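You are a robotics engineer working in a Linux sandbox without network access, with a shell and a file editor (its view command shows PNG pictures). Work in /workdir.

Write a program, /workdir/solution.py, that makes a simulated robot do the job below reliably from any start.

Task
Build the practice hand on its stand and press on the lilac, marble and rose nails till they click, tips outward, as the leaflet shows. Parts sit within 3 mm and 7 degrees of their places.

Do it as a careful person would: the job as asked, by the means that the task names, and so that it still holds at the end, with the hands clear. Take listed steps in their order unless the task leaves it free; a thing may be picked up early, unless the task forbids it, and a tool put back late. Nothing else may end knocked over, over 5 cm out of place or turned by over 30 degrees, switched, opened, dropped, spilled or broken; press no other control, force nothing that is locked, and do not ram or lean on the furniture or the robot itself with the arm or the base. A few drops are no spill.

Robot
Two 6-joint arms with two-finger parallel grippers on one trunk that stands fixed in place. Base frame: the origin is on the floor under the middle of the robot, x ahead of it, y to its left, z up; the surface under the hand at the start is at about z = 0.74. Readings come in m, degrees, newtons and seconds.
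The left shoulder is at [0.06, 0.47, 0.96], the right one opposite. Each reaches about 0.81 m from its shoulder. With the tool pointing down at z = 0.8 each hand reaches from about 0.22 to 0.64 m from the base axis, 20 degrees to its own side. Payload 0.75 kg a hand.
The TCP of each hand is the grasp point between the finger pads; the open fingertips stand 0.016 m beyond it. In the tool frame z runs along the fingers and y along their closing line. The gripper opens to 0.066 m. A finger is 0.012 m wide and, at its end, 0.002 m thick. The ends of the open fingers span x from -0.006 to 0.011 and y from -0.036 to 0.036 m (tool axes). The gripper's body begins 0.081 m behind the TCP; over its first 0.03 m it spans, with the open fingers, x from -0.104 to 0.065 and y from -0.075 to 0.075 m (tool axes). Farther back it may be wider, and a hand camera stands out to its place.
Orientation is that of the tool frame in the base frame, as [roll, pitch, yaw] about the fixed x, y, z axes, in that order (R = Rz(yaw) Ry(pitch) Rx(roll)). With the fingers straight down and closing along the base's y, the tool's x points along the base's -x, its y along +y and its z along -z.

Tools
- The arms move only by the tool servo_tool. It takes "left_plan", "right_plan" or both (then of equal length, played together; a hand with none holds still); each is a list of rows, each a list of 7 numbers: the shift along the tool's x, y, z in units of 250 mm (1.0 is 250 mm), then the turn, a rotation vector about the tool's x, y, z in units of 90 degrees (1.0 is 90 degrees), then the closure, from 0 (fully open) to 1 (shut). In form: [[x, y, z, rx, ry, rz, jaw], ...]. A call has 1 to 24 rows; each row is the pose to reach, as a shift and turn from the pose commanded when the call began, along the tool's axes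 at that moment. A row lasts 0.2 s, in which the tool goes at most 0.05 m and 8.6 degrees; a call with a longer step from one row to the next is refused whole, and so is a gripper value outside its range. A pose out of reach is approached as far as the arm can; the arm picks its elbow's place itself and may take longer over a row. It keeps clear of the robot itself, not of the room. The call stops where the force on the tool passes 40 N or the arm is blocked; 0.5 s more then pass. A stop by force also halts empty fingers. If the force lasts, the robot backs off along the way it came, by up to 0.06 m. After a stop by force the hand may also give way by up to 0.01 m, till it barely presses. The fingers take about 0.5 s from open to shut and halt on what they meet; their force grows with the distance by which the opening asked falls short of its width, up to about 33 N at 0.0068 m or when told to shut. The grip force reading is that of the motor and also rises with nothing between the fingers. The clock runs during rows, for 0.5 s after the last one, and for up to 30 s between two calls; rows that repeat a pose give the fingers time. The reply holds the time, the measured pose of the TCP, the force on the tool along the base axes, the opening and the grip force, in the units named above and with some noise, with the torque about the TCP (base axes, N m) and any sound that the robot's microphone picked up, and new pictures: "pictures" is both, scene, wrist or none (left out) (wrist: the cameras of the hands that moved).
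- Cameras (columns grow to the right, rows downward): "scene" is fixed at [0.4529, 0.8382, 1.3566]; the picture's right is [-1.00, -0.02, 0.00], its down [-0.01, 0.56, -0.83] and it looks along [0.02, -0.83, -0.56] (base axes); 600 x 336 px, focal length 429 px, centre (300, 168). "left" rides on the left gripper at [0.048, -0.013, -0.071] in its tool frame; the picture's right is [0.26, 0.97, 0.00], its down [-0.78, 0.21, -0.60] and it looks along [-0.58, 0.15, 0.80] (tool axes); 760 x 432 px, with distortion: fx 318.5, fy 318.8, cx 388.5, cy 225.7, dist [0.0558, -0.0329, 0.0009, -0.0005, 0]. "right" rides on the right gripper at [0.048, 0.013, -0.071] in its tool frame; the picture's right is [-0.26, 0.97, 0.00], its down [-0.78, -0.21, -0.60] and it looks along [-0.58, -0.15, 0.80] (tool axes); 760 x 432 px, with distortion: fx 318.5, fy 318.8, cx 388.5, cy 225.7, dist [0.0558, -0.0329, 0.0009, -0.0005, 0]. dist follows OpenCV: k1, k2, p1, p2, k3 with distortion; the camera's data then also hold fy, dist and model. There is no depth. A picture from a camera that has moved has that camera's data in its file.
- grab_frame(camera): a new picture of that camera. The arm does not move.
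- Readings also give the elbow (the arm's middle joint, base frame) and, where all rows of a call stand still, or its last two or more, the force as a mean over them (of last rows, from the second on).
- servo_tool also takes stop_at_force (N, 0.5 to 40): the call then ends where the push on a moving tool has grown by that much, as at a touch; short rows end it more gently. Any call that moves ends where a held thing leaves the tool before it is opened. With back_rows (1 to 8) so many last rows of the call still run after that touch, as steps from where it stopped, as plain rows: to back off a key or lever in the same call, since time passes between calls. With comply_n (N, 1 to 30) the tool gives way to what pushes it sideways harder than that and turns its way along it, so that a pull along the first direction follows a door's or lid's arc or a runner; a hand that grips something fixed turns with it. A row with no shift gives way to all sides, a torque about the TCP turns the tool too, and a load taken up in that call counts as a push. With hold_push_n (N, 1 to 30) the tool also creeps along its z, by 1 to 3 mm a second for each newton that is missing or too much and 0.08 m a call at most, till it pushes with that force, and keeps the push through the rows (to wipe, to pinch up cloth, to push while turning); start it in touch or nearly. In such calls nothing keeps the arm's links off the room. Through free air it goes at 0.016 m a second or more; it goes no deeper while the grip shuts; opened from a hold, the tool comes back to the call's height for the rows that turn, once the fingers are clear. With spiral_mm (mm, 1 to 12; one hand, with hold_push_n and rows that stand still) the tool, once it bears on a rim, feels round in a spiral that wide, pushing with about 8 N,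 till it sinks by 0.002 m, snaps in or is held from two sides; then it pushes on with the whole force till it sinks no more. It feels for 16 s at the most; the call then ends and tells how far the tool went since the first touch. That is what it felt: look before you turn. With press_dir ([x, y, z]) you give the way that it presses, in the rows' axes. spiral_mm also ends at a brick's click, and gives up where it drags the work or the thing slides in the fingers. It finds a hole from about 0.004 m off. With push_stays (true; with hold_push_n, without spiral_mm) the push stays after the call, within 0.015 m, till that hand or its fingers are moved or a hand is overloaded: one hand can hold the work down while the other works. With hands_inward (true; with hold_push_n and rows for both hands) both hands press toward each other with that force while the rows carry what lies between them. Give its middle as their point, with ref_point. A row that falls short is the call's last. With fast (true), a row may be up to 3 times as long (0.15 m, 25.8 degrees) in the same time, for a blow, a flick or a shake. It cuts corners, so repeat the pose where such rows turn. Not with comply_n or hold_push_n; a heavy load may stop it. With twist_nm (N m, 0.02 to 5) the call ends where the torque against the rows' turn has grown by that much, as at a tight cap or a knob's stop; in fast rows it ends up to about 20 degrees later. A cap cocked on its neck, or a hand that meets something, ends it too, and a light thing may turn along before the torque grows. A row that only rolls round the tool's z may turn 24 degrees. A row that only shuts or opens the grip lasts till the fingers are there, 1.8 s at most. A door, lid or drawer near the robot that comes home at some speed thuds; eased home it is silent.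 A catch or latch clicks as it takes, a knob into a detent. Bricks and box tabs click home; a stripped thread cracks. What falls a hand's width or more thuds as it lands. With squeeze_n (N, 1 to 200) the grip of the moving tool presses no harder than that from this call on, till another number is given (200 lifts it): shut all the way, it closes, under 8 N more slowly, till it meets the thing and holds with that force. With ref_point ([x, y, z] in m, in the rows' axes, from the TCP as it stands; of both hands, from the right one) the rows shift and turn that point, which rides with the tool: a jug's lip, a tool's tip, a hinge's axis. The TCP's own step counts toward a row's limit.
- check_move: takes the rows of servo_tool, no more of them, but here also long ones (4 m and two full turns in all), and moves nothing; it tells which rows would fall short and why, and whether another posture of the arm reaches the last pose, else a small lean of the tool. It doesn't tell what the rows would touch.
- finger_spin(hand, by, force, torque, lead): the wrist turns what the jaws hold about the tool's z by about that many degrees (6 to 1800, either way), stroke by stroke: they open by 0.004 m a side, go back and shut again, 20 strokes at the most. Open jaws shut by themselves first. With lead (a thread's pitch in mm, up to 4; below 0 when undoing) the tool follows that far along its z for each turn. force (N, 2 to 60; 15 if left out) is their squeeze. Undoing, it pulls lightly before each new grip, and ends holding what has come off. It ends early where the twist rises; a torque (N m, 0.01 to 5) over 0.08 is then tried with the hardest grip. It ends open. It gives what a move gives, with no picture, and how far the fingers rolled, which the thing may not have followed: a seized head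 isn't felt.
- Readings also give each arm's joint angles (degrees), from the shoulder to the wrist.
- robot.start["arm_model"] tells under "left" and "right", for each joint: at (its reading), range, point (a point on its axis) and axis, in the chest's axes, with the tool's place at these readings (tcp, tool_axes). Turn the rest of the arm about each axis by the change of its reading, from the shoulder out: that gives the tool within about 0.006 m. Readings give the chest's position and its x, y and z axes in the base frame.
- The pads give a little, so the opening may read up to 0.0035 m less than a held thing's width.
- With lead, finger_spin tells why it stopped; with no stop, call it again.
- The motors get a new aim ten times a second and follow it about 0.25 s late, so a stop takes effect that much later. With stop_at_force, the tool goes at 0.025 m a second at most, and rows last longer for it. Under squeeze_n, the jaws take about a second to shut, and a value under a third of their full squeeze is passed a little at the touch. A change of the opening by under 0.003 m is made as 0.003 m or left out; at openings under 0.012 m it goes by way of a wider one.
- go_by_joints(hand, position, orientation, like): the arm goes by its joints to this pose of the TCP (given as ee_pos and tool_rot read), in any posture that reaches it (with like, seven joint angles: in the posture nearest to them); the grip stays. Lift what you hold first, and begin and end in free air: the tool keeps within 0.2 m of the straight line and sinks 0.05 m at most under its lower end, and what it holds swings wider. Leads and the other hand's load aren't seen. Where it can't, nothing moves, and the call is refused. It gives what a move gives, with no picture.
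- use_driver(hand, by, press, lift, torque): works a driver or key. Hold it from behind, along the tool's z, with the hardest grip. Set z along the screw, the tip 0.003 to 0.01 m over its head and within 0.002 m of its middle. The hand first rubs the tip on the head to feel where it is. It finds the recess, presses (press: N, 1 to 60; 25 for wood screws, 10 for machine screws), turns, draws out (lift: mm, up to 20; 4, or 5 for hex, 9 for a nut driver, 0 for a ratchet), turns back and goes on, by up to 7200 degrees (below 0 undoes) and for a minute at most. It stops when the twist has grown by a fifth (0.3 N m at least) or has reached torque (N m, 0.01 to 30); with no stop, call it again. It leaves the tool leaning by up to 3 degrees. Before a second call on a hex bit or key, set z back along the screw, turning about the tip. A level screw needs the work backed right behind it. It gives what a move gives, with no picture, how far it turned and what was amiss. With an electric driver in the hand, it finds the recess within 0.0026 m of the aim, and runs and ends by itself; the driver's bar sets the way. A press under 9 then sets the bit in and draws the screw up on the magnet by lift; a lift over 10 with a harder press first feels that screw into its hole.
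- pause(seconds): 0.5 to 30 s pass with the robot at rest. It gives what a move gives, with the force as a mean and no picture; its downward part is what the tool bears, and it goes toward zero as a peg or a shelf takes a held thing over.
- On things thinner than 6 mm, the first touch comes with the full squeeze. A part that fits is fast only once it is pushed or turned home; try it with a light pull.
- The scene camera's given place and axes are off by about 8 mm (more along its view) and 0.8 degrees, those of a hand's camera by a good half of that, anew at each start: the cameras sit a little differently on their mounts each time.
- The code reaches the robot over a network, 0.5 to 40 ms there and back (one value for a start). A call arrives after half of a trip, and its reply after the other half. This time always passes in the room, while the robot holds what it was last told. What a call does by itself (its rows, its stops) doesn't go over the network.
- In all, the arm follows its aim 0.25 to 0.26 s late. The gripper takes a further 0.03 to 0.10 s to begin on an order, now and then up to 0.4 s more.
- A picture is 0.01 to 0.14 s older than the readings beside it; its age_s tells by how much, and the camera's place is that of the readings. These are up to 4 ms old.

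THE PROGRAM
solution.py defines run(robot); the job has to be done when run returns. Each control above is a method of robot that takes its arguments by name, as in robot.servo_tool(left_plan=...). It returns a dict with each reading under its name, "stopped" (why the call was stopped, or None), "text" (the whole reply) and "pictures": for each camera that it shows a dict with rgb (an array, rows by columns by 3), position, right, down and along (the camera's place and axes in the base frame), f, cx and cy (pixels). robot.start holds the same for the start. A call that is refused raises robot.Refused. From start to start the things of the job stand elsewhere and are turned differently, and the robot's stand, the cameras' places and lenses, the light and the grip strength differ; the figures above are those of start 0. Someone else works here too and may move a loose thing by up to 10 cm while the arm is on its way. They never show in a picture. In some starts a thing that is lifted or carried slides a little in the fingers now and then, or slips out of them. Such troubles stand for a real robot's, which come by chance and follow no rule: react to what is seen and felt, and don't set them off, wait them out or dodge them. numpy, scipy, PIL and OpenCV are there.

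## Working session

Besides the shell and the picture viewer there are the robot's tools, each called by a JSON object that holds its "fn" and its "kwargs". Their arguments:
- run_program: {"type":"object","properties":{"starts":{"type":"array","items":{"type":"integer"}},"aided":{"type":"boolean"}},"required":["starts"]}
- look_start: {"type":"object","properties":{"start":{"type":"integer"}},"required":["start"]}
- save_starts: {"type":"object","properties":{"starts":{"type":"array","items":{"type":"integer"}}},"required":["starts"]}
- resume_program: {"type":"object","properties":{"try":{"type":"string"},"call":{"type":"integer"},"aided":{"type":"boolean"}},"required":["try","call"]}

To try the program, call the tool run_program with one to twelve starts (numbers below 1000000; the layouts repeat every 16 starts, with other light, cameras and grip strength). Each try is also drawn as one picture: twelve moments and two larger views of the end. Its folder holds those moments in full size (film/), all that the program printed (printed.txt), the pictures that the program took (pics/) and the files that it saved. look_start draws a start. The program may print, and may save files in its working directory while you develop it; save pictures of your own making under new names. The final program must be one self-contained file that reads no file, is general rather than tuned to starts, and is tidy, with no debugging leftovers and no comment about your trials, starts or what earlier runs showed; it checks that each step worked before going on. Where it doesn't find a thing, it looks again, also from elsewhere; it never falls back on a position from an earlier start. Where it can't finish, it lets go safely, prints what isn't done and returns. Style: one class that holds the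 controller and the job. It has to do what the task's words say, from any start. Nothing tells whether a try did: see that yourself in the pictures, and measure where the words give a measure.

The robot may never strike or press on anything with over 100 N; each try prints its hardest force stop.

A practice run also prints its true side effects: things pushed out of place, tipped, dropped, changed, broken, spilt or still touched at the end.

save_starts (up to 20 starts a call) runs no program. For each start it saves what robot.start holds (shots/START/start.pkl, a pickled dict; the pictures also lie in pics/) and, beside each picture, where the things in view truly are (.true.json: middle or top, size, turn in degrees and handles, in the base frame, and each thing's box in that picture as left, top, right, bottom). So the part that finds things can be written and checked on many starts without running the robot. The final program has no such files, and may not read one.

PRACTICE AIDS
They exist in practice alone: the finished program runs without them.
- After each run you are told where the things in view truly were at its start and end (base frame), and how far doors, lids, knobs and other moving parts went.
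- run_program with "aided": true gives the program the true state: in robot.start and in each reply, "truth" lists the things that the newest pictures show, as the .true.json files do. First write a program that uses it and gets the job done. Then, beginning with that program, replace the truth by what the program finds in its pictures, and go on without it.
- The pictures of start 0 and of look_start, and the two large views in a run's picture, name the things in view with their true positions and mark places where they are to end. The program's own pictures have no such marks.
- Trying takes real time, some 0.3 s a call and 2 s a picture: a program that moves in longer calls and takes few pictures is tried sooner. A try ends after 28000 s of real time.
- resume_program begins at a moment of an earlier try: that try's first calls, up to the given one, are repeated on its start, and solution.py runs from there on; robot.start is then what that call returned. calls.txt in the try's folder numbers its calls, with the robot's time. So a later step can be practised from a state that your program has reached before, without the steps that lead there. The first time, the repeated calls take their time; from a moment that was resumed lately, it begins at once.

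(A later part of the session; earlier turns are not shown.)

View /workdir/runs/097_start208/film.png

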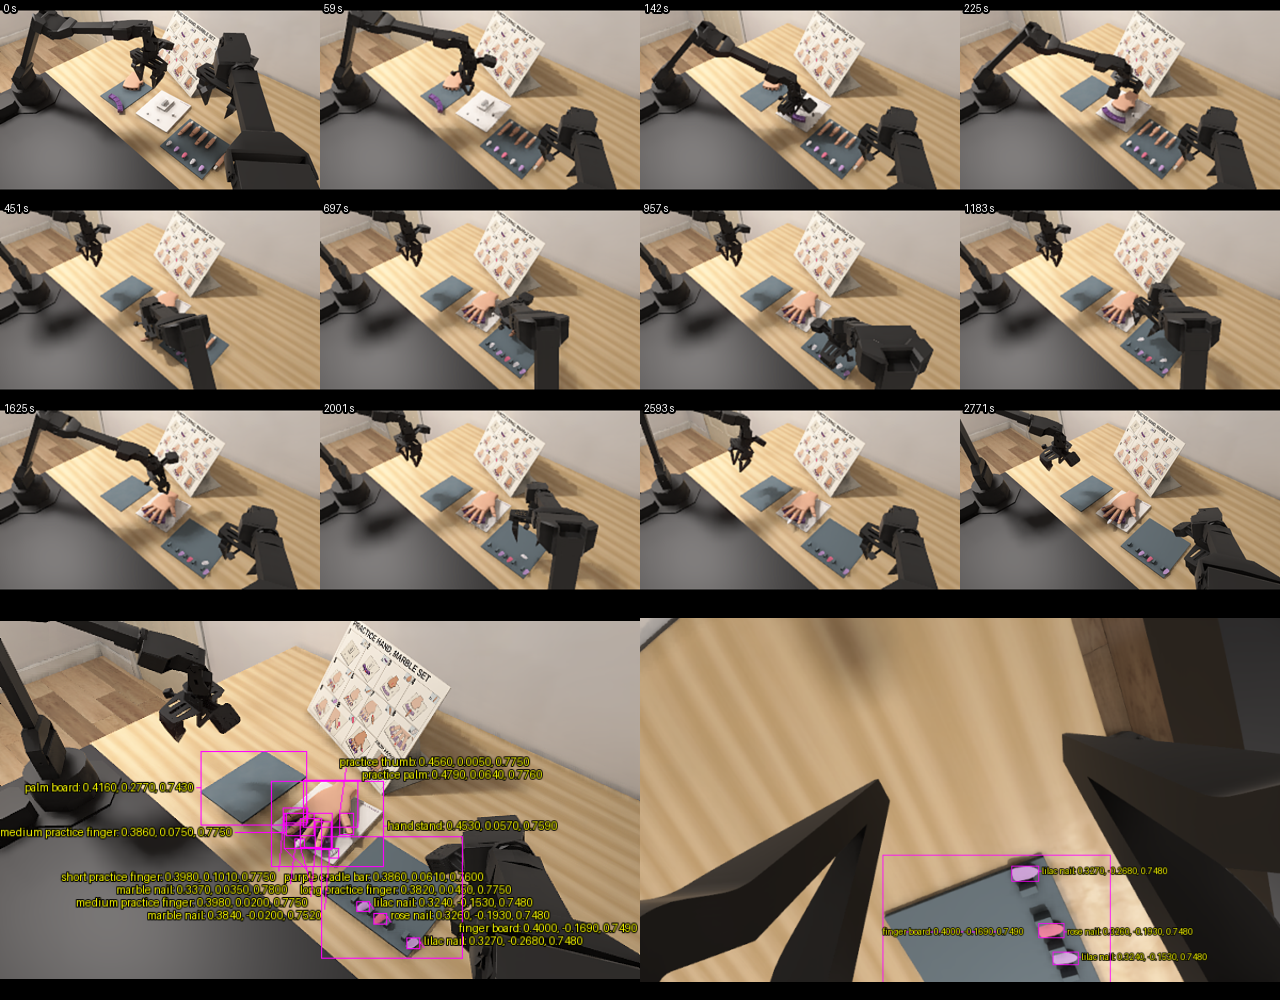

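View /workdir/runs/097_start218/film.png

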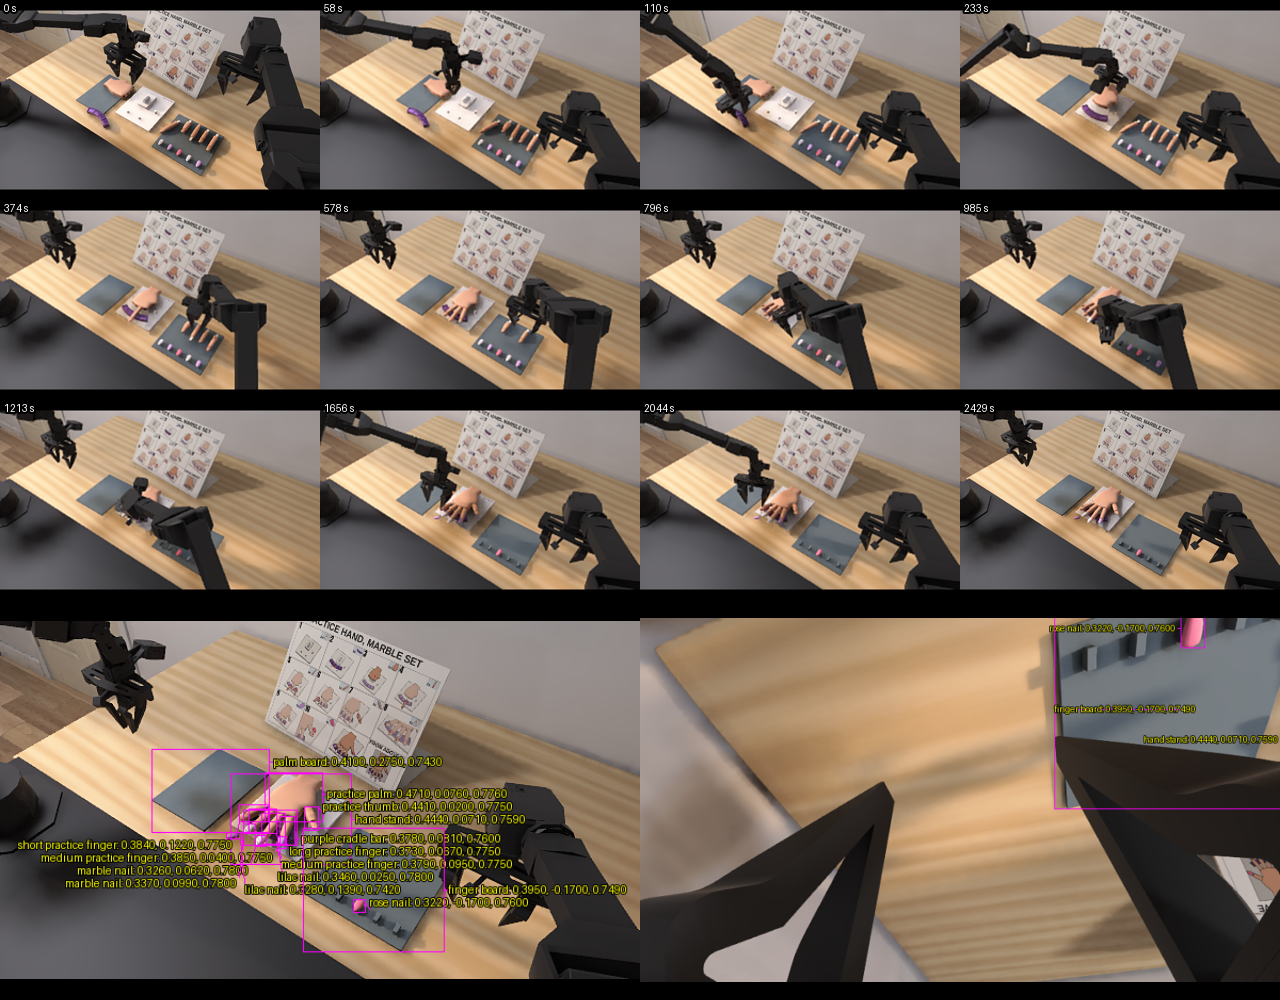

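```bash
cd /workdir && ls runs/097_start208/pics | sed -n '1,6p' && ls runs/097_start208/pics/*.png | xargs -n1 basename | tr '\n' ' ' | sed 's/_right.png/r/g; s/_left.png/l/g; s/_scene.png/s/g' && echo && awk '$2>940 && $2<1300' runs/097_start208/calls.txt | awk '{printf "%s:%s:%s ", $1,$2,substr($4,1,2)}' ; ls runs/097_start208/film; cat runs/097_start208/pics/$(ls runs/097_start208/pics | grep json | sed -n 100p)
```

```text
000_left.json
000_left.png
000_right.json
000_right.png
000_scene.json
000_scene.png
000l 000r 000s 004r 009r 013r 016r 020r 025l 029l 033l 036l 040l 045l 047l 061l 065l 067l 079l 086l 092l 095l 097l 1010r 1013r 1015r 1018r 1021r 1027r 1029r 1032l 1046r 1062l 1065l 1067l 1069l 1072r 1075l 1078r 1081l 1083l 1086r 1088r 108l 1091l 1094r 1097l 1099l 1102r 1105l 1108r 1110r 1112r 1114l 1116l 1119r 111l 1122l 1125r 1128l 1130l 1133r 1135r 1138l 113l 1141r 1144l 1147l 1150r 1154l 1156r 1158r 1160r 125l 127l 129l 134l 139r 142r 144r 153r 155r 157r 165r 167r 169r 175r 177r 180r 182r 194r 196r 198r 210r 212r 218r 220r 224r 226r 255r 257r 263l 265l 274l 277l 279l 286l 288l 294l 297r 299r 301r 320r 323r 328l 330l 342l 344l 346l 354l 356l 361l 364r 366r 376r 378r 380r 389r 392r 397r 399r 401r 404r 407r 411r 413r 415r 418r 422r 424r 426r 430r 445l 447l 449l 451l 453l 457r 462l 464l 466l 468l 470l 475r 494l 496l 499l 503r 505r 507r 510r 513r 516r 518r 522r 525r 528r 530r 536r 562r 564r 566r 570r 572r 577l 579l 584l 598l 600l 602l 604l 606l 611r 614r 618r 633l 635l 637l 639l 641l 643l 646l 650r 653l 656r 658r 660r 663r 666r 671l 673l 677r 679r 683r 695l 697l 699l 704r 706r 709r 712l 714l 718r 720r 723r 726r 731l 733l 738r 740r 744r 757l 759l 761l 763l 766l 768l 770l 772l 774l 776l 778l 780l 782l 784l 786l 788l 790l 792l 794l 796l 798l 800l 803l 805l 807l 809l 811l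 813l 815l 817l 821r 824l 827r 829r 831r 833r 837r 841l 843l 846r 848r 852r 881r 884l 886l 889r 891r 894r 897r 901l 903l 908r 910r 921r 934l 936l 938l 940l 942l 944l 946l 948l 950l 952l 954l 956l 958l 960l 965r 968l 971r 973r 975r 978r 981r 985l 987l 992r 994r 998r 
416:940.5:se 417:941.3:se 418:948.5:se 419:950.1:se 420:954.7:se 421:956.5:se 422:957.2:se 423:959.6:se 424:960.5:se 425:962.9:se 426:964.5:se 427:966.8:se 428:968.4:se 429:970.1:se 430:971.9:se 431:973.6:se 432:975.4:se 433:977.2:se 434:978.5:se 435:982.3:se 436:984.7:se 437:986.8:se 438:991.7:se 439:997.0:se 440:997.8:se 441:1001.9:se 442:1002.6:se 443:1009.3:se 444:1010.1:se 445:1016.8:se 446:1017.9:se 447:1021.3:se 448:1022.1:se 449:1025.8:se 450:1026.5:se 451:1031.6:se 452:1032.4:se 453:1037.3:se 454:1040.0:se 455:1040.8:se 456:1046.3:se 457:1048.0:se 458:1048.8:se 459:1054.4:se 460:1056.0:se 461:1056.7:se 462:1061.7:se 463:1062.5:se 464:1067.5:se 465:1070.7:se 466:1071.4:se 467:1076.9:se 468:1081.7:se 469:1082.4:se 470:1110.3:se 471:1113.7:se 472:1114.4:se 473:1117.2:se 474:1117.9:se 475:1119.2:se 476:1120.7:se 477:1122.3:se 478:1124.2:se 479:1125.0:se 480:1126.8:se 481:1128.4:se 482:1129.9:se 483:1131.5:se 484:1133.0:se 485:1134.6:se 486:1136.4:se 487:1137.7:se 488:1138.7:se 489:1139.6:se 490:1141.0:se 491:1144.4:se 492:1145.9:se 493:1147.7:se 494:1149.2:se 495:1150.8:se 496:1152.4:se 497:1154.1:se 498:1155.5:se 499:1156.8:se 500:1158.1:se 501:1159.0:se 502:1161.4:se 503:1162.9:se 504:1166.3:se 505:1167.0:se 506:1171.8:se 507:1172.5:se 508:1177.0:se 509:1177.8:se 510:1183.2:se 511:1186.7:se 512:1187.5:se 513:1192.9:se 514:1193.7:se 515:1222.5:se 516:1224.0:se 517:1228.8:se 518:1232.1:se 519:1232.8:se 520:1235.4:se 521:1236.2:se 522:1237.7:se 523:1239.3:se 524:1240.8:se 525:1242.8:se 526:1243.5:se 527:1246.0:se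 528:1247.8:se 529:1249.5:se 530:1251.3:se 531:1252.8:se 532:1253.8:se 533:1254.7:se 534:1256.1:se 535:1259.8:se 536:1260.9:se 537:1265.5:se 538:1267.9:se 539:1268.6:se 540:1272.3:se 541:1273.0:se 542:1278.6:se 543:1279.3:se 544:1282.9:se 545:1283.6:se 546:1287.6:se 547:1288.3:se 00_0s.png
01_59s.png
02_142s.png
03_225s.png
04_451s.png
05_697s.png
06_957s.png
07_1183s.png
08_1625s.png
09_2001s.png
10_2593s.png
11_2771s.png
{"position": [0.2324, -0.0338, 0.9302], "right": [-0.3425, 0.9394, -0.0196], "down": [0.8049, 0.3041, 0.5095], "along": [0.4845, 0.1587, -0.8603], "f": 318.5, "cx": 388.5, "cy": 225.7, "fy": 318.8, "dist": [0.0558, -0.0329, 0.0009, -0.0005, 0], "model": "radial", "age_s": 0.031}
```

```bash
cd /workdir && cat > pv.py <<'E'
import sys,glob,cv2,numpy as np,os
run,sc,cols=sys.argv[1],float(sys.argv[2]),int(sys.argv[3]);crop=None if sys.argv[4]=='-' else list(map(int,sys.argv[4].split(',')))
d=glob.glob('/workdir/runs/'+run+'*')[0]+'/pics/'
fs=sorted(glob.glob(d+'*.png'),key=lambda f:int(os.path.basename(f).split('_')[0]));num=lambda f:int(os.path.basename(f).split('_')[0])
sel=[]
for a in sys.argv[5:]:
    lo,hi=(map(int,a.split('-')) if '-' in a else (int(a),int(a)));sel+=[f for f in fs if lo<=num(f)<=hi and 'scene' not in f]
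ims=[]
for f in sel:
    im=cv2.imread(f)
    if crop: im=im[crop[1]:crop[3],crop[0]:crop[2]]
    im=np.ascontiguousarray(cv2.resize(im,None,fx=sc,fy=sc,interpolation=cv2.INTER_AREA if sc<1 else cv2.INTER_CUBIC)[::-1,::-1]);cv2.putText(im,os.path.basename(f)[:-4],(3,12),0,.45,(0,255,255),1,cv2.LINE_AA);ims.append(im)
while len(ims)%cols: ims.append(np.zeros_like(ims[0]))
cv2.imwrite('/workdir/v/a.png',np.vstack([np.hstack(ims[i:i+cols]) for i in range(0,len(ims),cols)]))
E
python pv.py 097_start208 0.5 4 - 401-475
```

```text
(no output)
```

View /workdir/v/a.png

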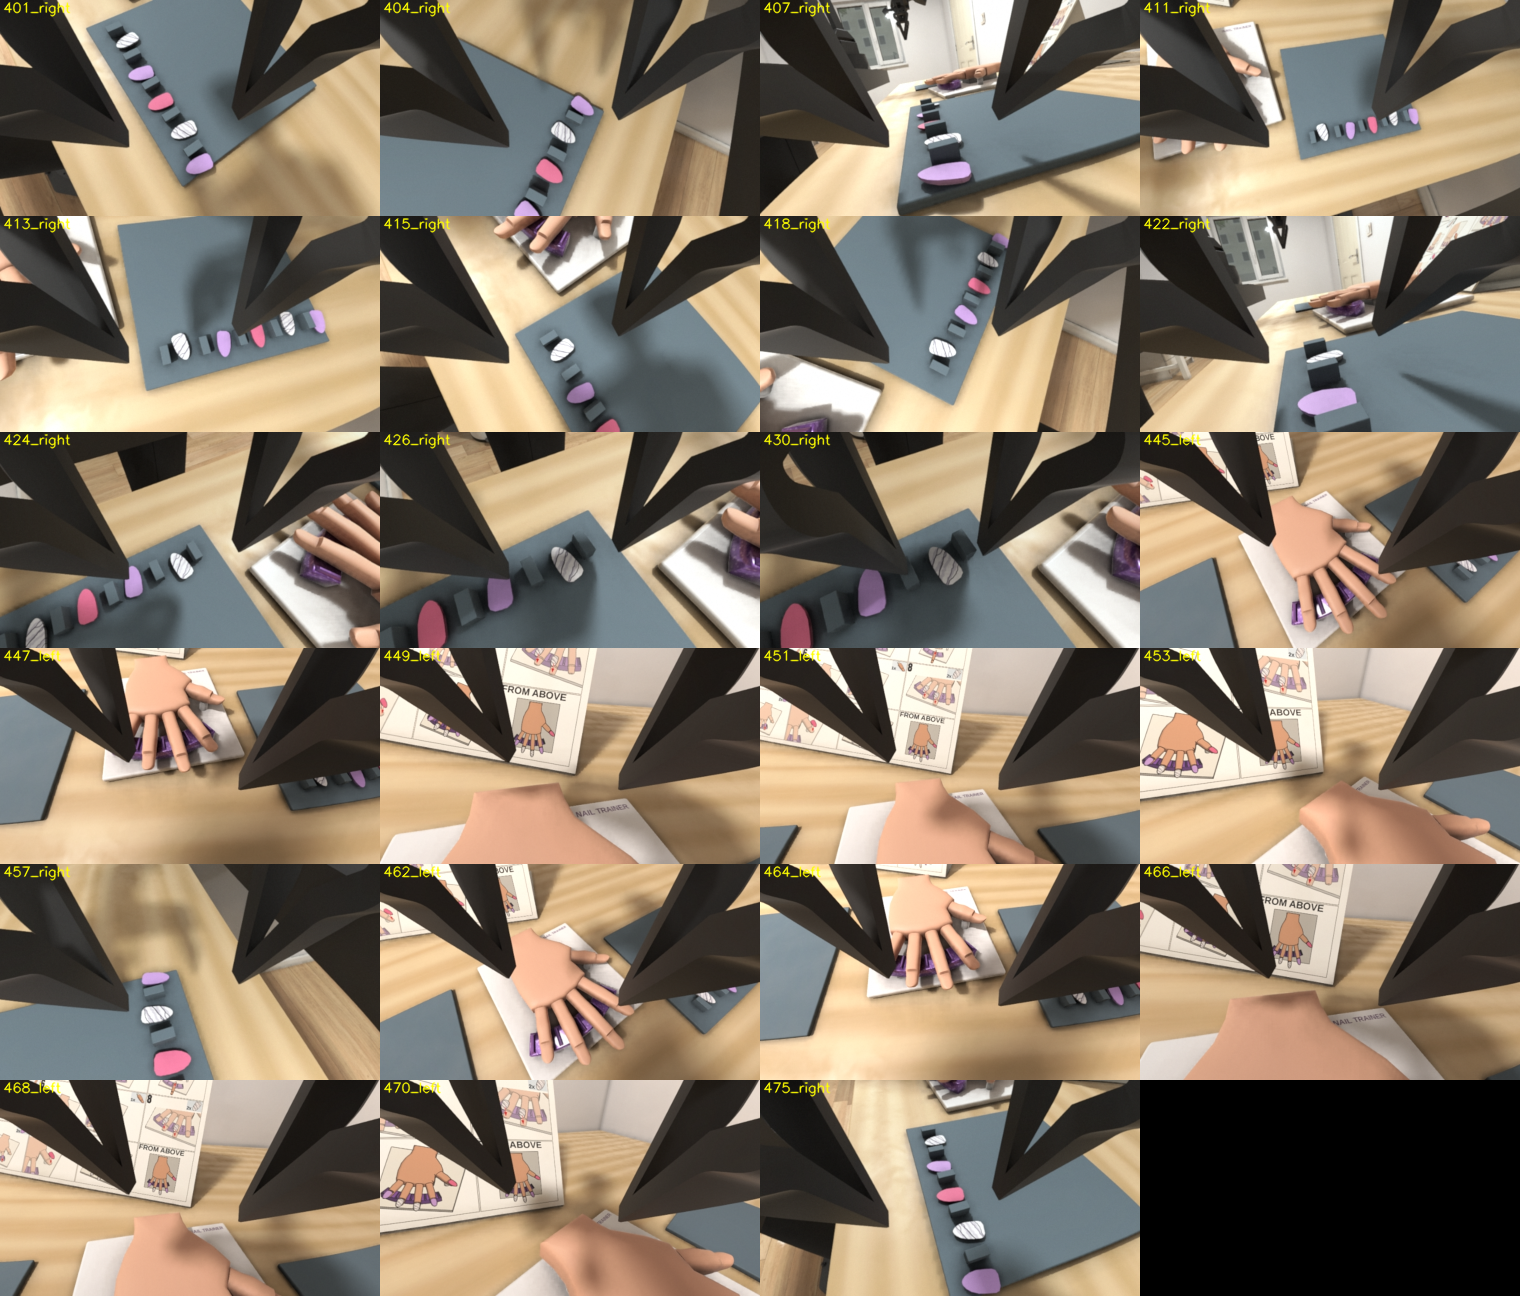

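```bash
cd /workdir && python pv.py 097_start208 0.5 4 - 297-301 320-323 364-399; sed -n '325,385p' runs/097_start208/calls.txt | awk '{printf "%s:%s:%s ", $1,$2,substr($4,1,2)}'
```

```text
325:703.0:se 326:704.0:se 327:705.7:se 328:706.5:se 329:711.2:se 330:712.0:se 331:715.5:se 332:716.2:se 333:719.0:se 334:720.5:se 335:722.1:se 336:723.7:se 337:725.2:se 338:727.0:se 339:728.5:se 340:730.3:se 341:731.1:se 342:735.0:se 343:735.8:se 344:738.6:se 345:739.8:se 346:742.2:se 347:743.6:se 348:744.4:se 349:750.2:se 350:750.9:se 351:755.6:se 352:756.4:se 353:761.2:se 354:762.8:se 355:763.5:se 356:769.0:se 357:773.3:se 358:774.0:se 359:780.3:se 360:784.8:se 361:785.6:se 362:789.9:se 363:790.6:se 364:795.6:se 365:796.4:se 366:801.2:se 367:804.4:se 368:805.1:se 369:810.6:se 370:815.5:se 371:816.2:se 372:831.2:se 373:832.0:se 374:835.3:se 375:836.0:se 376:837.4:se 377:839.0:se 378:840.7:se 379:841.5:se 380:843.4:se 381:845.0:se 382:846.5:se 383:848.3:se 384:850.0:se 385:851.4:se 
```

View /workdir/v/a.png

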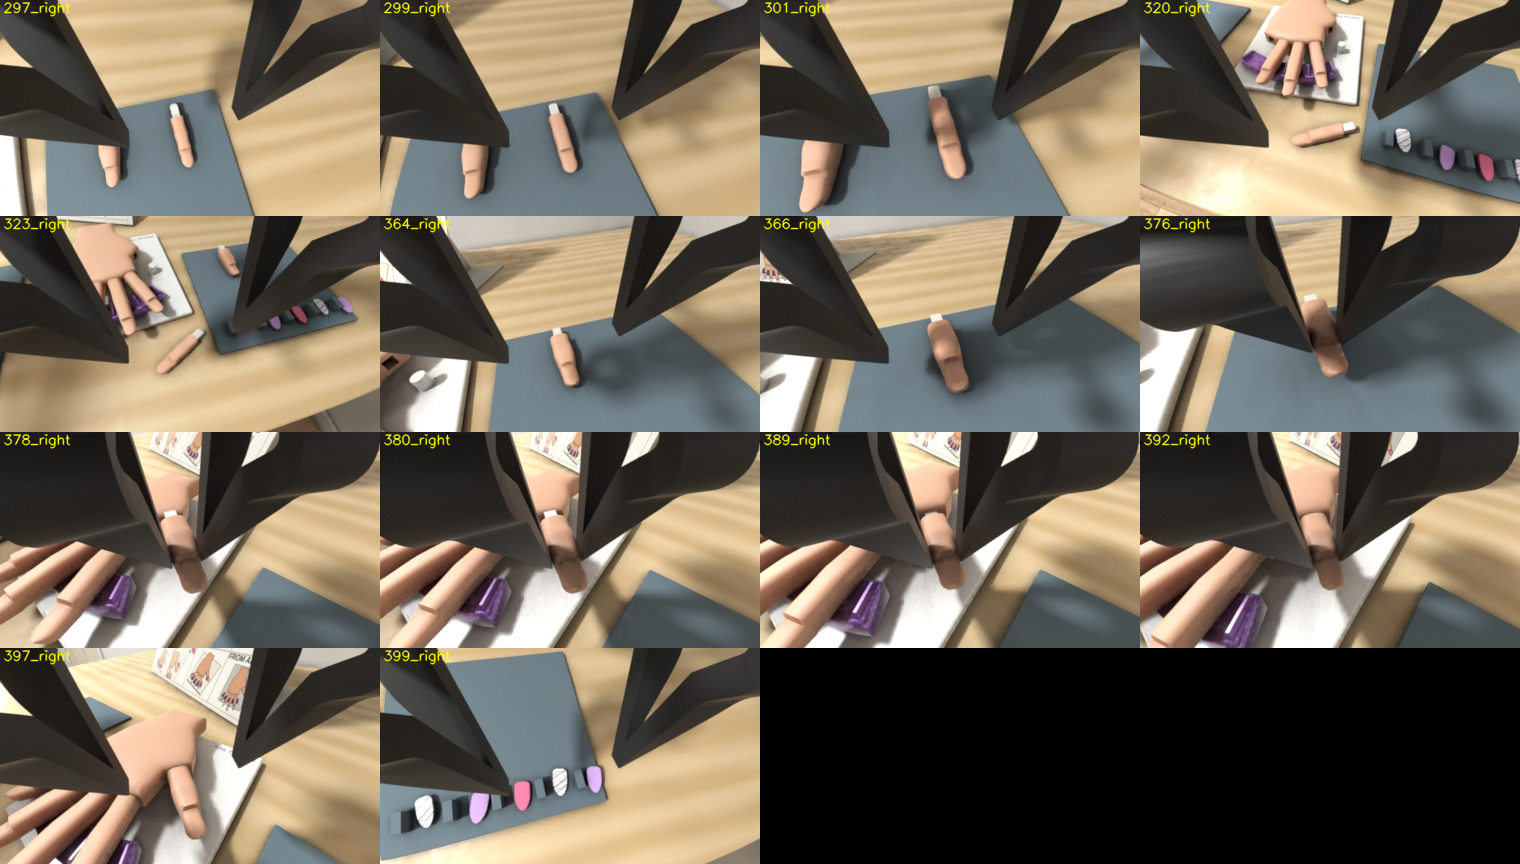

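```bash
cd /workdir && python pv.py 097_start208 0.5 4 - 9 16 139-144 175-182 194-198 210-257
```

```text
(no output)
```

View /workdir/v/a.png

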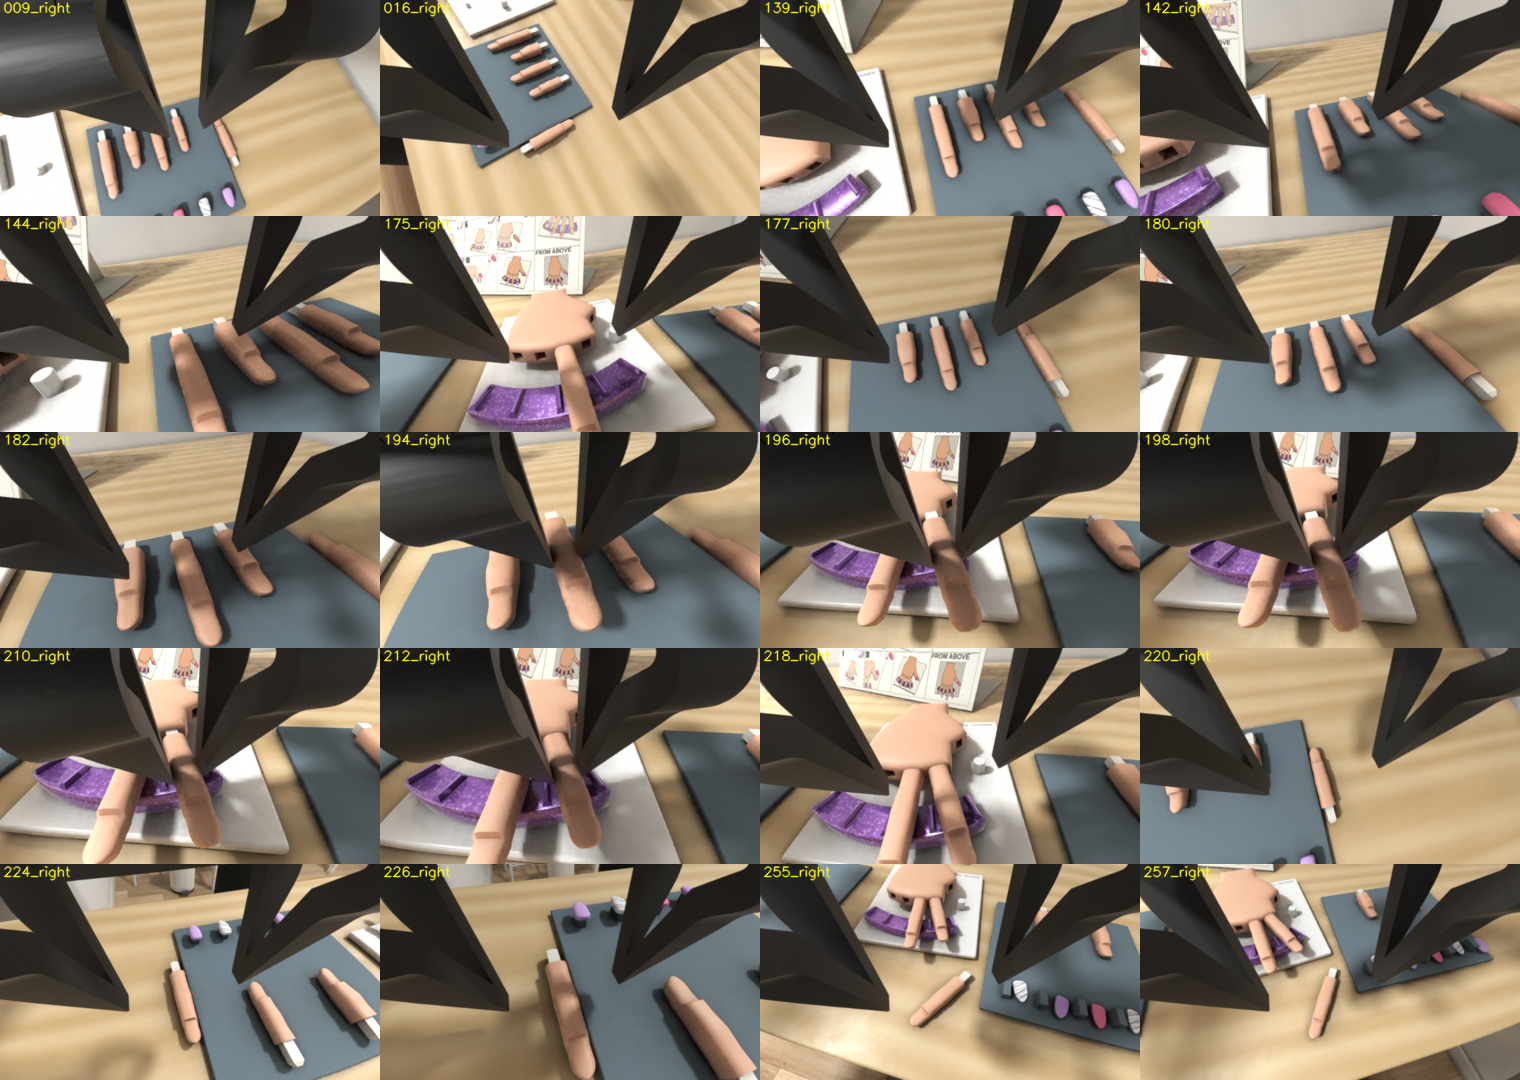

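```bash
cd /workdir && ls runs/097_start218/pics/*.png | xargs -n1 basename | sort -n | awk -F_ '$1>640' | tr '\n' ' ' | sed 's/_right.png/r/g; s/_left.png/l/g; s/_scene.png/s/g'; echo; wc -l src/*; cat src/b4_grips.py
```

```text
645r 662r 664r 688r 690r 692r 696r 699r 704l 706l 710l 723l 725l 727l 730l 732l 733l 734l 735l 737l 743l 745l 747l 749l 751l 753l 756l 759l 763l 768l 772l 774l 778l 794l 796l 798l 800l 804l 807l 811l 814l 816l 820l 835l 837l 839l 842l 845l 848l 852l 854l 857l 859l 861l 863l 866l 870l 874l 877l 879l 883l 896l 898l 900l 902l 905l 908l 913l 917l 919l 924l 939l 941l 943l 945l 948l 951l 956l 960l 964l 966l 971l 988l 990l 992l 994l 998l 1001l 1005l 1009l 1012l 1014l 1018l 1034l 1036l 1038l 1040l 1044l 1047l 1051l 1055l 1059l 1061l 1065l 1078l 1080l 1082l 1084l 1088l 1091l 1095l 1098l 1100l 1104l 1117l 1119l 1121l 1123l 1126l 1129l 1134l 1137l 1139l 1143l 
    75 src/a_base.py
   130 src/b1_shapes.py
   284 src/b2_pictures.py
    43 src/b3_kinds.py
   104 src/b4_grips.py
    44 src/b5_steps.py
    47 src/c_head.py
   254 src/d_arm.py
   316 src/e_see.py
   310 src/f_plan.py
   298 src/g_handle.py
   434 src/h_job.py
     2 src/z_run.py
  2341 total
# ---------------------------------------------------------------- the gripper's shape and its grips (mm)

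TIP = shift(3, 0, 16)
PAD_BEYOND_TIP = 1.7
ASKEW_OPENING = 45
WRIST = np.array([0, 0, -0.2])
# rail, jaw roots, motor, bracket, camera and wrist
BLOCKS = (((-20, 30), (-75, 75), (-104, -77)), ((-33, 30), (-45, 45), (-77, -45)), ((-35, 20), (-24, 24), (-140, -104)),
          ((-108, -35), (-26, 26), (-142, -96)), ((30, 66), (-27, 27), (-98, -70)), ((-36, 36), (-36, 36), (-220, -140)))
HOUSING = np.vstack([box(*(np.linspace(low, high, 2 + (high - low) // 26) for low, high in block)) for block in BLOCKS]) * MM
BLADE = np.array([(x, y, z) for z, left, right, inner, outer in
                  (np.array([16, -1.9, 8, 0, 1.75]) + share * np.array([-58, -20.7, 11.5, 5.6, 25]) for share in np.linspace(0, 1, 14) ** 2)
                  for x in np.linspace(left, right, 5) for y in (inner, outer)]) * MM


def jaw_points(width):
    return np.vstack([(BLADE + (0, width * MM / 2, 0)) * (1, side, 1) for side in (1, -1)])


def lowest_corner(tool):
    """The point of the fingertips, in the tool frame, that first meets a level surface."""
    return apply(TIP, np.r_[np.clip(tool[2, :2] / 0.15, -1, 1) * (-5, -1), PAD_BEYOND_TIP] * MM)


OTHER_HAND = shape(*[(box(*(np.add(span, (-8, 8)) for span in block)), DARK) for block in BLOCKS], (jaw_points(28) / MM, DARK))


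def distance_to(body, points):
    """How far points, given in the body's frame, at least lie outside it."""
    return np.maximum.reduceat(points @ body.planes[:, :3].T + body.planes[:, 3], body.first, axis=1).min()


def leaning(x, y, z, yaw, lean):
    """The tool's pose with the fingertips at a point, at a heading and leant towards its camera."""
    return shift(x, y, z) @ spin('z', yaw) @ spin('y', -lean) @ DOWN @ inv(TIP)


def grips_at(spots, watched=(0, 0, 0), askew=False):
    """Tool poses in a part's frame for spots (x, y, z of the fingertips, heading, cost), flipped and leant.

    A grip costs more if the camera faces away from the watched point. Askew grips only serve to bring a part nearer.
    """
    grips = []
    for (x, y, z, yaw, cost), flip, lean in product(spots, (0, 180), range(-48, 49, 8)):
        T = leaning(x, y, z + 5 * abs(np.sin(lean * DEG)), yaw + flip, lean)
        blind = apply(inv(T), np.array(watched) * MM)[0] > 20 * MM
        grips.append(Bag(T=T, cost=cost + (lean / 20) ** 2 + 2 * blind, crowding=0, askew=askew))
    return grips


def grips_for(kind):
    if kind is STAND:
        return grips_at([(-10, 21, 28, 90, 0), (-10, 21, 28, 0, 0)], (-10, 21, 28))
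    if kind is CRADLE:
        return cradle_grips((0, 7, -7, 14, -14), 0)
    if kind is PALM:
        return grips_at([(0.5, 51, 7, 90, 0)])
    if kind.group == 'nail':
        return nail_grips([(0, 6, -1.7, 90, 0)]) + grips_at([(0, 0, -1, 90 + a, 12) for a in (25, -25)], askew=True)
    spots = [(0, -y, z, 90, ((y - 28) / 12) ** 2 + cost) for y in np.arange(22, kind.length - 22, 9) for z, cost in ((-4, 0), (-1.5, 4))]
    return grips_at(spots, (0, 16, 0)) + grips_at([(0, -28, -4, 90 + a, abs(a) / 2) for a in (20, -20, 40, -40)], askew=True)


def slant_costs(grips):
    """Slanting pads touch the surface with a corner only, and slide over a nail that lies flat on it."""
    return np.array([(np.arccos(-grip.T[2, 2].clip(-1)) / (7 * DEG)) ** 2 for grip in grips])


def cradle_grips(angles, best):
    """Grips across the cradle bar at angles along its arc."""
    return grips_at([(126 * np.sin(a * DEG), 120 - 126 * np.cos(a * DEG), 5, a, ((abs(a) - best) / 8) ** 2) for a in angles])


def crowding(tool):
    """A tool that leans out over a nail's tip leaves more room for the other hand."""
    return np.clip(26 - np.arcsin(tool[1, 2]) / DEG, 0, 30) / 3


def nail_grips(spots):
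    """Slanting pads are shifted to meet the nail where it is widest."""
    grips = grips_at(spots, (0, 40, 0))
    for grip in grips:
        grip.T = shift(y=4.5 * grip.T[1, 2]) @ grip.T
        grip.crowding = crowding(grip.T)
    return grips


def nail_presses():
    """Turns of the tool at which the long edge of shut jaws lies level across a nail; a corner would slide off its arch."""
    turns = [(spin('z', yaw) @ spin('x', roll) @ spin('z', flip) @ DOWN, (yaw / 30) ** 2 + (roll / 20) ** 2)
             for yaw, roll, flip in product((0, 25, -25, 45, -45), range(-48, 49, 8), (0, 180))]
    return [Bag(T=T, cost=cost + crowding(T)) for T, cost in turns]


for _kind in KINDS:
    _kind.grips = grips_for(_kind)
PEG_GRIPS = grips_at([(20, -70.2, 12.8, 90 + a, 25 + abs(a) / 2) for a in (0, 20, -20)], (20, -70, 13))
END_GRIPS = {'finger': grips_at([(0, -7, -4, 90, 0)], (0, -30, 0)), 'cradle': cradle_grips((21, -21, 14, -14), 21)}
# a nail on its back is taken at a slant and swung round till it hangs root down, past upright, from where it falls over
FLIP_TAKE = Bag(T=leaning(0, 9, 3.5, 270, -43), cost=0, askew=False)
FLIP_ENDS = [Bag(T=leaning(0, 8, 6.5, 90, lean), cost=cost) for lean, cost in ((58, 0), (56, 1), (53.5, 6))]
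NAIL_PRESSES = nail_presses()
PALM_HOLDS = grips_at([(x, y, 24.1 + PAD_BEYOND_TIP, yaw, 0) for yaw in range(0, 180, 20)
                       for x, y in ((0, -42), (20, -38), (-20, -38), (0, -22), (24, -14), (-20, -18), (0, 0))], (0, -15, 24))
```

```bash
cd /workdir && cat src/g_handle.py
```

```text
    # ------------------------------------------------------------ handling

    def travel(self, arm, goal):
        """Takes the hand and its load to a pose, no higher over the things on the way than is safe."""
        start, ends = self.tool(arm), (arm.q, self.joints_for(arm, goal))
        if ends[1] is None:
            raise Setback('out of reach')
        points = np.vstack([HOUSING, jaw_points(arm.width)[::3]])
        if arm.load:
            points = np.vstack([points, apply(arm.load.T, arm.load.kind.body.points)])
        obstacles = self.obstacles(arm.load)
        way = [start] + [self.true_chain(arm, q)[0] for q in self.straight(arm, *ends, 12)]
        lowest = np.array([apply(T, points)[:, 2].min() for T in way])
        for height in TABLE + np.arange(40, 130, 10) * MM:
            raised = [above(T, max(height - low, 0) / MM) for T, low in zip(way, lowest)]
            if all(self.room(apply(T, points), obstacles) > 20 for T in raised):
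                break
        path = [arm.q]
        for T in [*raised[:-1:3], raised[-1], goal]:
            q = self.joints_for(arm, T, path[-1])
            if q is not None and np.abs(q - path[-1]).max() > 0.05 * DEG:
                path += self.straight(arm, path[-1], q, 30)
        self.drive(arm, path[1:] + [ends[1]])

    def rise(self, arm, mm):
        """Lifts the hand straight up, or draws it back if it cannot reach that."""
        T = self.tool(arm)
        for goal in above(T, mm), above(T, mm / 2) @ shift(z=-mm / 2), T @ shift(z=-mm):
            if self.joints_for(arm, goal, arm.q) is not None:
                return self.move(arm, goal, 8)

    def park(self, arm):
        goal = pose((0.31, 0.36 * arm.side, 0.95)) @ DOWN
        if norm(self.tool(arm)[:3, 3] - goal[:3, 3]) > 0.05:
            self.travel(arm, goal)

    def inspect(self, target, distance, yaw=0, arm=None):
        """Looks down at a place, with the given arm or the nearer one."""
        nearer = self.left if target[1] > 0 else self.right
        for arm in [arm] if arm else (nearer, self.other(nearer)):
            goal = self.vantage(arm, np.array([*target[:2], TABLE + 0.01]), distance, -arm.side * yaw)
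            if goal is not None:
                self.park(self.other(arm))
                if not arm.load:
                    self.set_jaws(arm, 66)
                self.travel(arm, goal)
                return self.look(arm)

    def examine(self, thing):
        """Finds out whether a stray nail or cradle bar has come to lie on its back."""
        is_nail = thing.kind.group == 'nail'
        shows_underside = shows_nail_underside if is_nail else shows_cradle_underside
        upside_down = False
        for yaw in (0, 70, -50):
            view = self.inspect(self.middle(thing), 0.17 if is_nail else 0.2, yaw)
            if thing.T is None:
                return
            if view and thing.seen:
                upside_down |= shows_underside(view, inv(self.trace_camera(view.arm)[0]) @ self.where(thing))
        if upside_down != (thing.T[2, 2] < 0):
            self.declare(thing, thing.T @ (ON_ITS_BACK if is_nail else turned(thing.kind.body, DOWN)), thing.kind.doubt / 2)
        if is_nail and thing.T[2, 3] < TABLE + 0.03:
            self.examine_from_aside(thing, 0.15 if upside_down else -0.04)
        if thing.T is not None:
            thing.last = None

    def examine_from_aside(self, nail, odds):
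        """Seen from low down, a nail's outline tells how high it lies and adds to the odds that it lies on its back."""
        play = spread((2, 2, 1.5), (1, 1, 4))
        for spot in self.low_vantages(nail):
            self.park(self.other(spot.arm))
            self.set_jaws(spot.arm, 66)
            self.travel(spot.arm, spot.tool)
            view, T = self.snap(spot.arm), nail.T
            flat = pose([*T[:2, 3], TABLE]) @ spin('z', np.arctan2(-T[0, 1], T[1, 1]) / DEG)
            upright, inverted = (max((self.try_pose(view, nail, nail.kind, above(side, height), play) for height in range(-2, 23, 4)),
                                     key=lambda trial: trial.score * (self.room(trial.middle[None], self.obstacles(nail)) > 0.5))
                                 for side in (flat, flat @ ON_ITS_BACK))
            if max(upright.score, inverted.score) > 0.5:
                odds += np.clip(inverted.score - upright.score, -0.15, 0.15)
                self.declare(nail, (inverted if odds > 0 else upright).T, play)
                self.observe(view)
                if abs(odds) > 0.08 or nail.T is None:
                    return

    def identify(self, finger):
        """Tells which of the loose fingers this is by its length and girth, which only close looks from above show."""
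        loose = [thing for thing in self.things if thing.kind.group == 'finger' and thing.parent is None]
        kinds, scores = {thing.kind.name: thing.kind for thing in loose}, Counter()
        for yaw in (0, 70, -50) if len(kinds) > 1 else ():
            view = self.inspect(self.middle(finger), 0.2, yaw)
            if finger.T is None:
                return
            if view and finger.shown > 0.85:
                scores.update({name: max(map(SCORE, self.try_variants(view, finger, kind))) for name, kind in kinds.items()})
                (_, best), (_, second) = scores.most_common(2)
                if best > second + 0.08:
                    break
        kind = kinds[scores.most_common(1)[0][0]] if scores else finger.kind
        if kind is not finger.kind:
            rival = min((thing for thing in loose if thing.kind is kind), key=self.trust_in)
            for thing, new in (rival, finger.kind), (finger, kind):
                if thing.T is not None:
                    self.declare(thing, thing.T @ pose(thing.kind.body.centre - new.body.centre), new.doubt / 2)
                thing.kind, thing.trust = new, 0
        finger.trust = 1

    def opening(self, tool, thing):
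        """The widest that the jaws should open around a thing without touching its neighbours."""
        widths = np.minimum(thing.kind.width + np.array([9, 6] if self.lies_flat(thing) else [14, 11, 8, 6]), 66)
        return next((width for width in widths if self.jaw_room(tool, width, self.obstacles(thing)) > 1.5), widths[-1])

    def confirm(self, thing, expected):
        """Makes sure that the last look showed a thing about where it was expected."""
        if thing.T is not None and not thing.seen and thing.shown > 0.25:
            self.lose(thing)
        if thing.T is None or np.any(np.abs(to_twist(inv(expected) @ self.where(thing))) > spread(9, 12)):
            raise Setback(f'the {thing.kind.name} is not where it was')
        if thing.parent is None and thing is not self.stand:
            self.rest(thing)

    def reach_for(self, thing, plan, aloft):
        """Brings the open jaws around a thing, looking at it twice on the way."""
        arm, expected = plan.arm, self.where(thing)
        up = expected[:3, 2] if aloft else np.array([0, 0, 1])

        def over(mm):
            return pose(up * mm * MM) @ self.where(thing) @ plan.hold

        self.set_jaws(arm, 66)
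        hover = self.aim_camera(arm, over(0), self.middle(thing), 0.155 + thing.kind.body.radius / 3)
        self.travel(arm, hover if np.isfinite(self.strain(arm, hover, 66, [])) else over(50))
        self.loosen(thing, spread((2, 2, 0.5), (1, 1, 3)))
        view = self.look(arm)
        if thing.T is not None and thing.parent is None and thing is not self.stand and thing.shown > 0.8:
            self.reconsider(view, thing)
        self.confirm(thing, expected)
        height = next((mm for mm in (22, 30, 38) if self.room(apply(over(mm), jaw_points(66)), self.obstacles()) > 6), 46)
        self.move(arm, over(38 if aloft else height), 10)
        self.look(arm)
        self.confirm(thing, expected)
        self.set_jaws(arm, ASKEW_OPENING if plan.grip.askew else self.opening(over(0), thing))
        self.settle(arm, over(height - 6), within=(1, 1, 1.5 if aloft else 3))
        if self.lies_flat(thing):
            # the pads have to rest on the surface to get low enough
            self.move(arm, over(5), 5)
            self.look(arm)
            self.confirm(thing, expected)
            self.settle(arm, over(4), TIP[:3, 3], (0.8, 0.8, 0.8), tries=6)
            self.bear_down(arm, over(0), 7)
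            touch = self.tool(arm)[2, 3]
            self.relax(arm)
            if self.tool(arm)[2, 3] > touch + 0.8 * MM:
                self.bear_down(arm, over(0), 4)
        else:
            self.move(arm, over(2), 5)
            self.settle(arm, over(0), TIP[:3, 3], (0.8, 0.8, 0.7), tries=6)

    def lies_flat(self, thing):
        return thing.kind.group == 'nail' and self.middle(thing)[2] < TABLE + 0.016

    def on_post(self, thing):
        return thing.kind.group == 'nail' and thing.parent is None and 0.016 < self.middle(thing)[2] - TABLE < 0.026

    def grasp(self, thing, plan):
        """Takes hold of a thing on the table or in the other hand."""
        arm, aloft = plan.arm, self.other(plan.arm).load is thing
        if not aloft:
            self.park(self.other(arm))
        self.used[arm.name, id(plan.grip)] += 1
        self.reach_for(thing, plan, aloft)
        self.set_jaws(arm, 0)
        if not (arm.width > 4 and (plan.grip.askew or thing is self.stand or abs(arm.width + 1 - thing.kind.width) < 3 + thing.kind.width / 15)):
            self.set_jaws(arm, arm.width + 25)
            if self.lies_flat(thing):
                self.lose(thing)
            raise Setback(f'the jaws did not close on the {thing.kind.name} as they should')
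        if thing.kind.group == 'nail':
            # its sloping flanks would shoot it out of a hard grip
            self.slacken(arm, NAIL_SQUEEZE)
        if self.on_post(thing):
            self.fixtures.append((POST, self.where(thing)))
        self.hand_over(thing, arm)
        arm.load, pads = thing, inv(thing.T) @ TIP
        self.loosen(thing, spread((0.7, 2, 0.7), (4, 1.5, 4)), pads)
        if not plan.grip.askew:
            # the pads centre a part and square it up
            A, noise = np.zeros((3, len(self.doubt))), np.diag([0.6 * MM, 1.5 * DEG, 1.5 * DEG]) ** 2
            A[:, thing.slots] = adjoint(inv(pads))[1::2]
            self.correct(A, inv(noise), solve(noise, to_twist(inv(plan.hold @ TIP) @ pads)[1::2]), 0)

    def draw_out(self, arm):
        """Draws a held nail or finger out sideways from under what would be in the way of lifting it."""
        T, thing, body = self.tool(arm), arm.load, arm.load.kind.body
        obstacles, work = self.obstacles(thing), self.family_shapes(self.stand)
        points = apply(T, np.vstack([apply(thing.T, np.vstack([body.points, body.edges.mean(1)])), jaw_points(arm.width)]))

        def cost(slide):
            way = [apply(at, points) for at in (shift(*slide / 2, 3), *(shift(*slide, mm) for mm in range(3, 40, 6)))]
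            rooms = [self.room(at, work) - 4 for at in way[1:]]
            if slide.any() or thing.kind.group == 'nail':
                rooms += [self.room(at, obstacles) for at in way]
            return norm(slide) / 12 - min(0, *rooms)

        if cost(np.zeros(2)) > 0.7:
            slide = min((mm * spin('z', yaw)[:2, 0] for mm in (0, 8, 16, 24, 36, 50) for yaw in range(0, 360, 30)), key=cost)
            self.move(arm, shift(*slide, 2) @ T, 4)

    def push_out(self, thing):
        """Pushes a part that cannot be gripped where it lies a little way with shut jaws."""
        plan, expected = self.plan_push(thing), self.where(thing)
        if np.isfinite(plan.cost):
            arm = plan.arm
            self.park(self.other(arm))
            self.set_jaws(arm, 66)
            self.travel(arm, plan.tool @ shift(z=-55))
            self.look(arm)
            self.confirm(thing, expected)
            goal = pose(self.middle(thing) - apply(expected, thing.kind.body.centre)) @ plan.tool
            self.set_jaws(arm, 0)
            for mm in 30, 6:
                self.move(arm, goal @ shift(z=-mm), 5)
                self.settle(arm, goal @ shift(z=-mm), TIP[:3, 3], (1, 1, 1.5), tries=4)
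            self.move(arm, goal, 3)
            self.bear_down(arm, goal, 5)
            self.move(arm, pose(plan.slide) @ above(self.tool(arm), -1), 3)
            self.move(arm, self.tool(arm) @ shift(z=-40), 8)
            thing.T = pose(plan.slide) @ thing.T
        self.lose(thing)

    def pass_over(self, thing, plan):
        """Offers the held part to the other hand; puts it back if that does not take it."""
        giver, taker, origin = plan.arm, plan.then.arm, self.tool(plan.arm)
        try:
            self.rise(giver, 30)
            self.travel(giver, plan.air @ plan.hold)
            self.look(giver)
            self.grasp(thing, plan.then)
        except Setback:
            self.draw_back(taker)
            if giver.load:
                self.put_down(giver, origin)
            raise
        self.release(giver, giver.width + 14)
        self.draw_back(giver)

    def draw_back(self, arm):
        self.move(arm, self.tool(arm) @ shift(z=-45), 8)
        self.park(arm)

    def reconsider(self, view, thing):
        """Tries whether a close picture shows a thing turned otherwise."""
        own, *rivals = self.try_variants(view, thing, thing.kind)
        best = max(rivals, key=SCORE)
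        if best.score > max(own.score + 0.04, 0.5):
            self.lose(thing)
            self.adopt(best)

    def let_go(self, arm, parent=None, rise=35):
        thing = arm.load
        self.relax(arm)
        width = 66 if thing is self.stand else max(self.opening(self.tool(arm), thing), arm.width + 7)
        self.hand_over(thing, parent)
        if thing.kind.group == 'nail':
            # the pads guide it as it falls
            self.release(arm, arm.width + 4)
            self.set_jaws(arm, width)
        else:
            # around a finger, wider jaws could wedge between the cradle bar's dividers
            self.release(arm, thing.kind.width + 4.2 if thing.kind.group == 'finger' else width)
        self.rise(arm, rise)
        self.set_jaws(arm, 66)

    def put_down(self, arm, tool):
        """Sets the held part down with the tool at this pose and finds out how it lies."""
        thing = arm.load
        self.travel(arm, above(tool, 12))
        self.settle(arm, above(tool, 8), within=(3, 3, 1.5), tries=3)
        low = max(0.5, (apply(tool @ thing.T, thing.kind.body.points)[:, 2].min() - apply(tool, jaw_points(arm.width))[:, 2].min()) / MM + PAD_BEYOND_TIP)
        self.move(arm, above(tool, low + 0.5), 4)
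        self.settle(arm, above(tool, low), TIP[:3, 3], (3, 3, 1), tries=3)
        if thing.kind.group == 'nail':
            self.bear_down(arm, tool, 6)
        self.let_go(arm)
        self.lose(thing)
        self.inspect(apply(thing.last, thing.kind.body.centre), 0.19, 30, arm)

    def set_aside(self, arm, step=None):
        """Puts a part down that cannot be fitted as it is held."""
        thing = arm.load
        take = np.array([[0 if one is arm else np.inf] for one in self.arms])
        give = np.minimum(self.fitting_costs(step, thing), 50) if step else np.zeros((2, len(thing.kind.grips)))
        plan = self.plan_relay(thing, ([Bag(T=inv(thing.T))], take), (thing.kind.grips, give))
        if np.isinf(plan.cost):
            low = apply(self.where(thing), thing.kind.body.points)
            drop = next(mm for mm in range(400) if self.room(low - (0, 0, mm * MM), self.obstacles(thing)) < 3 or low[:, 2].min() - mm * MM < TABLE)
            plan.put = above(self.tool(arm), -drop)
        self.put_down(arm, plan.put)
```

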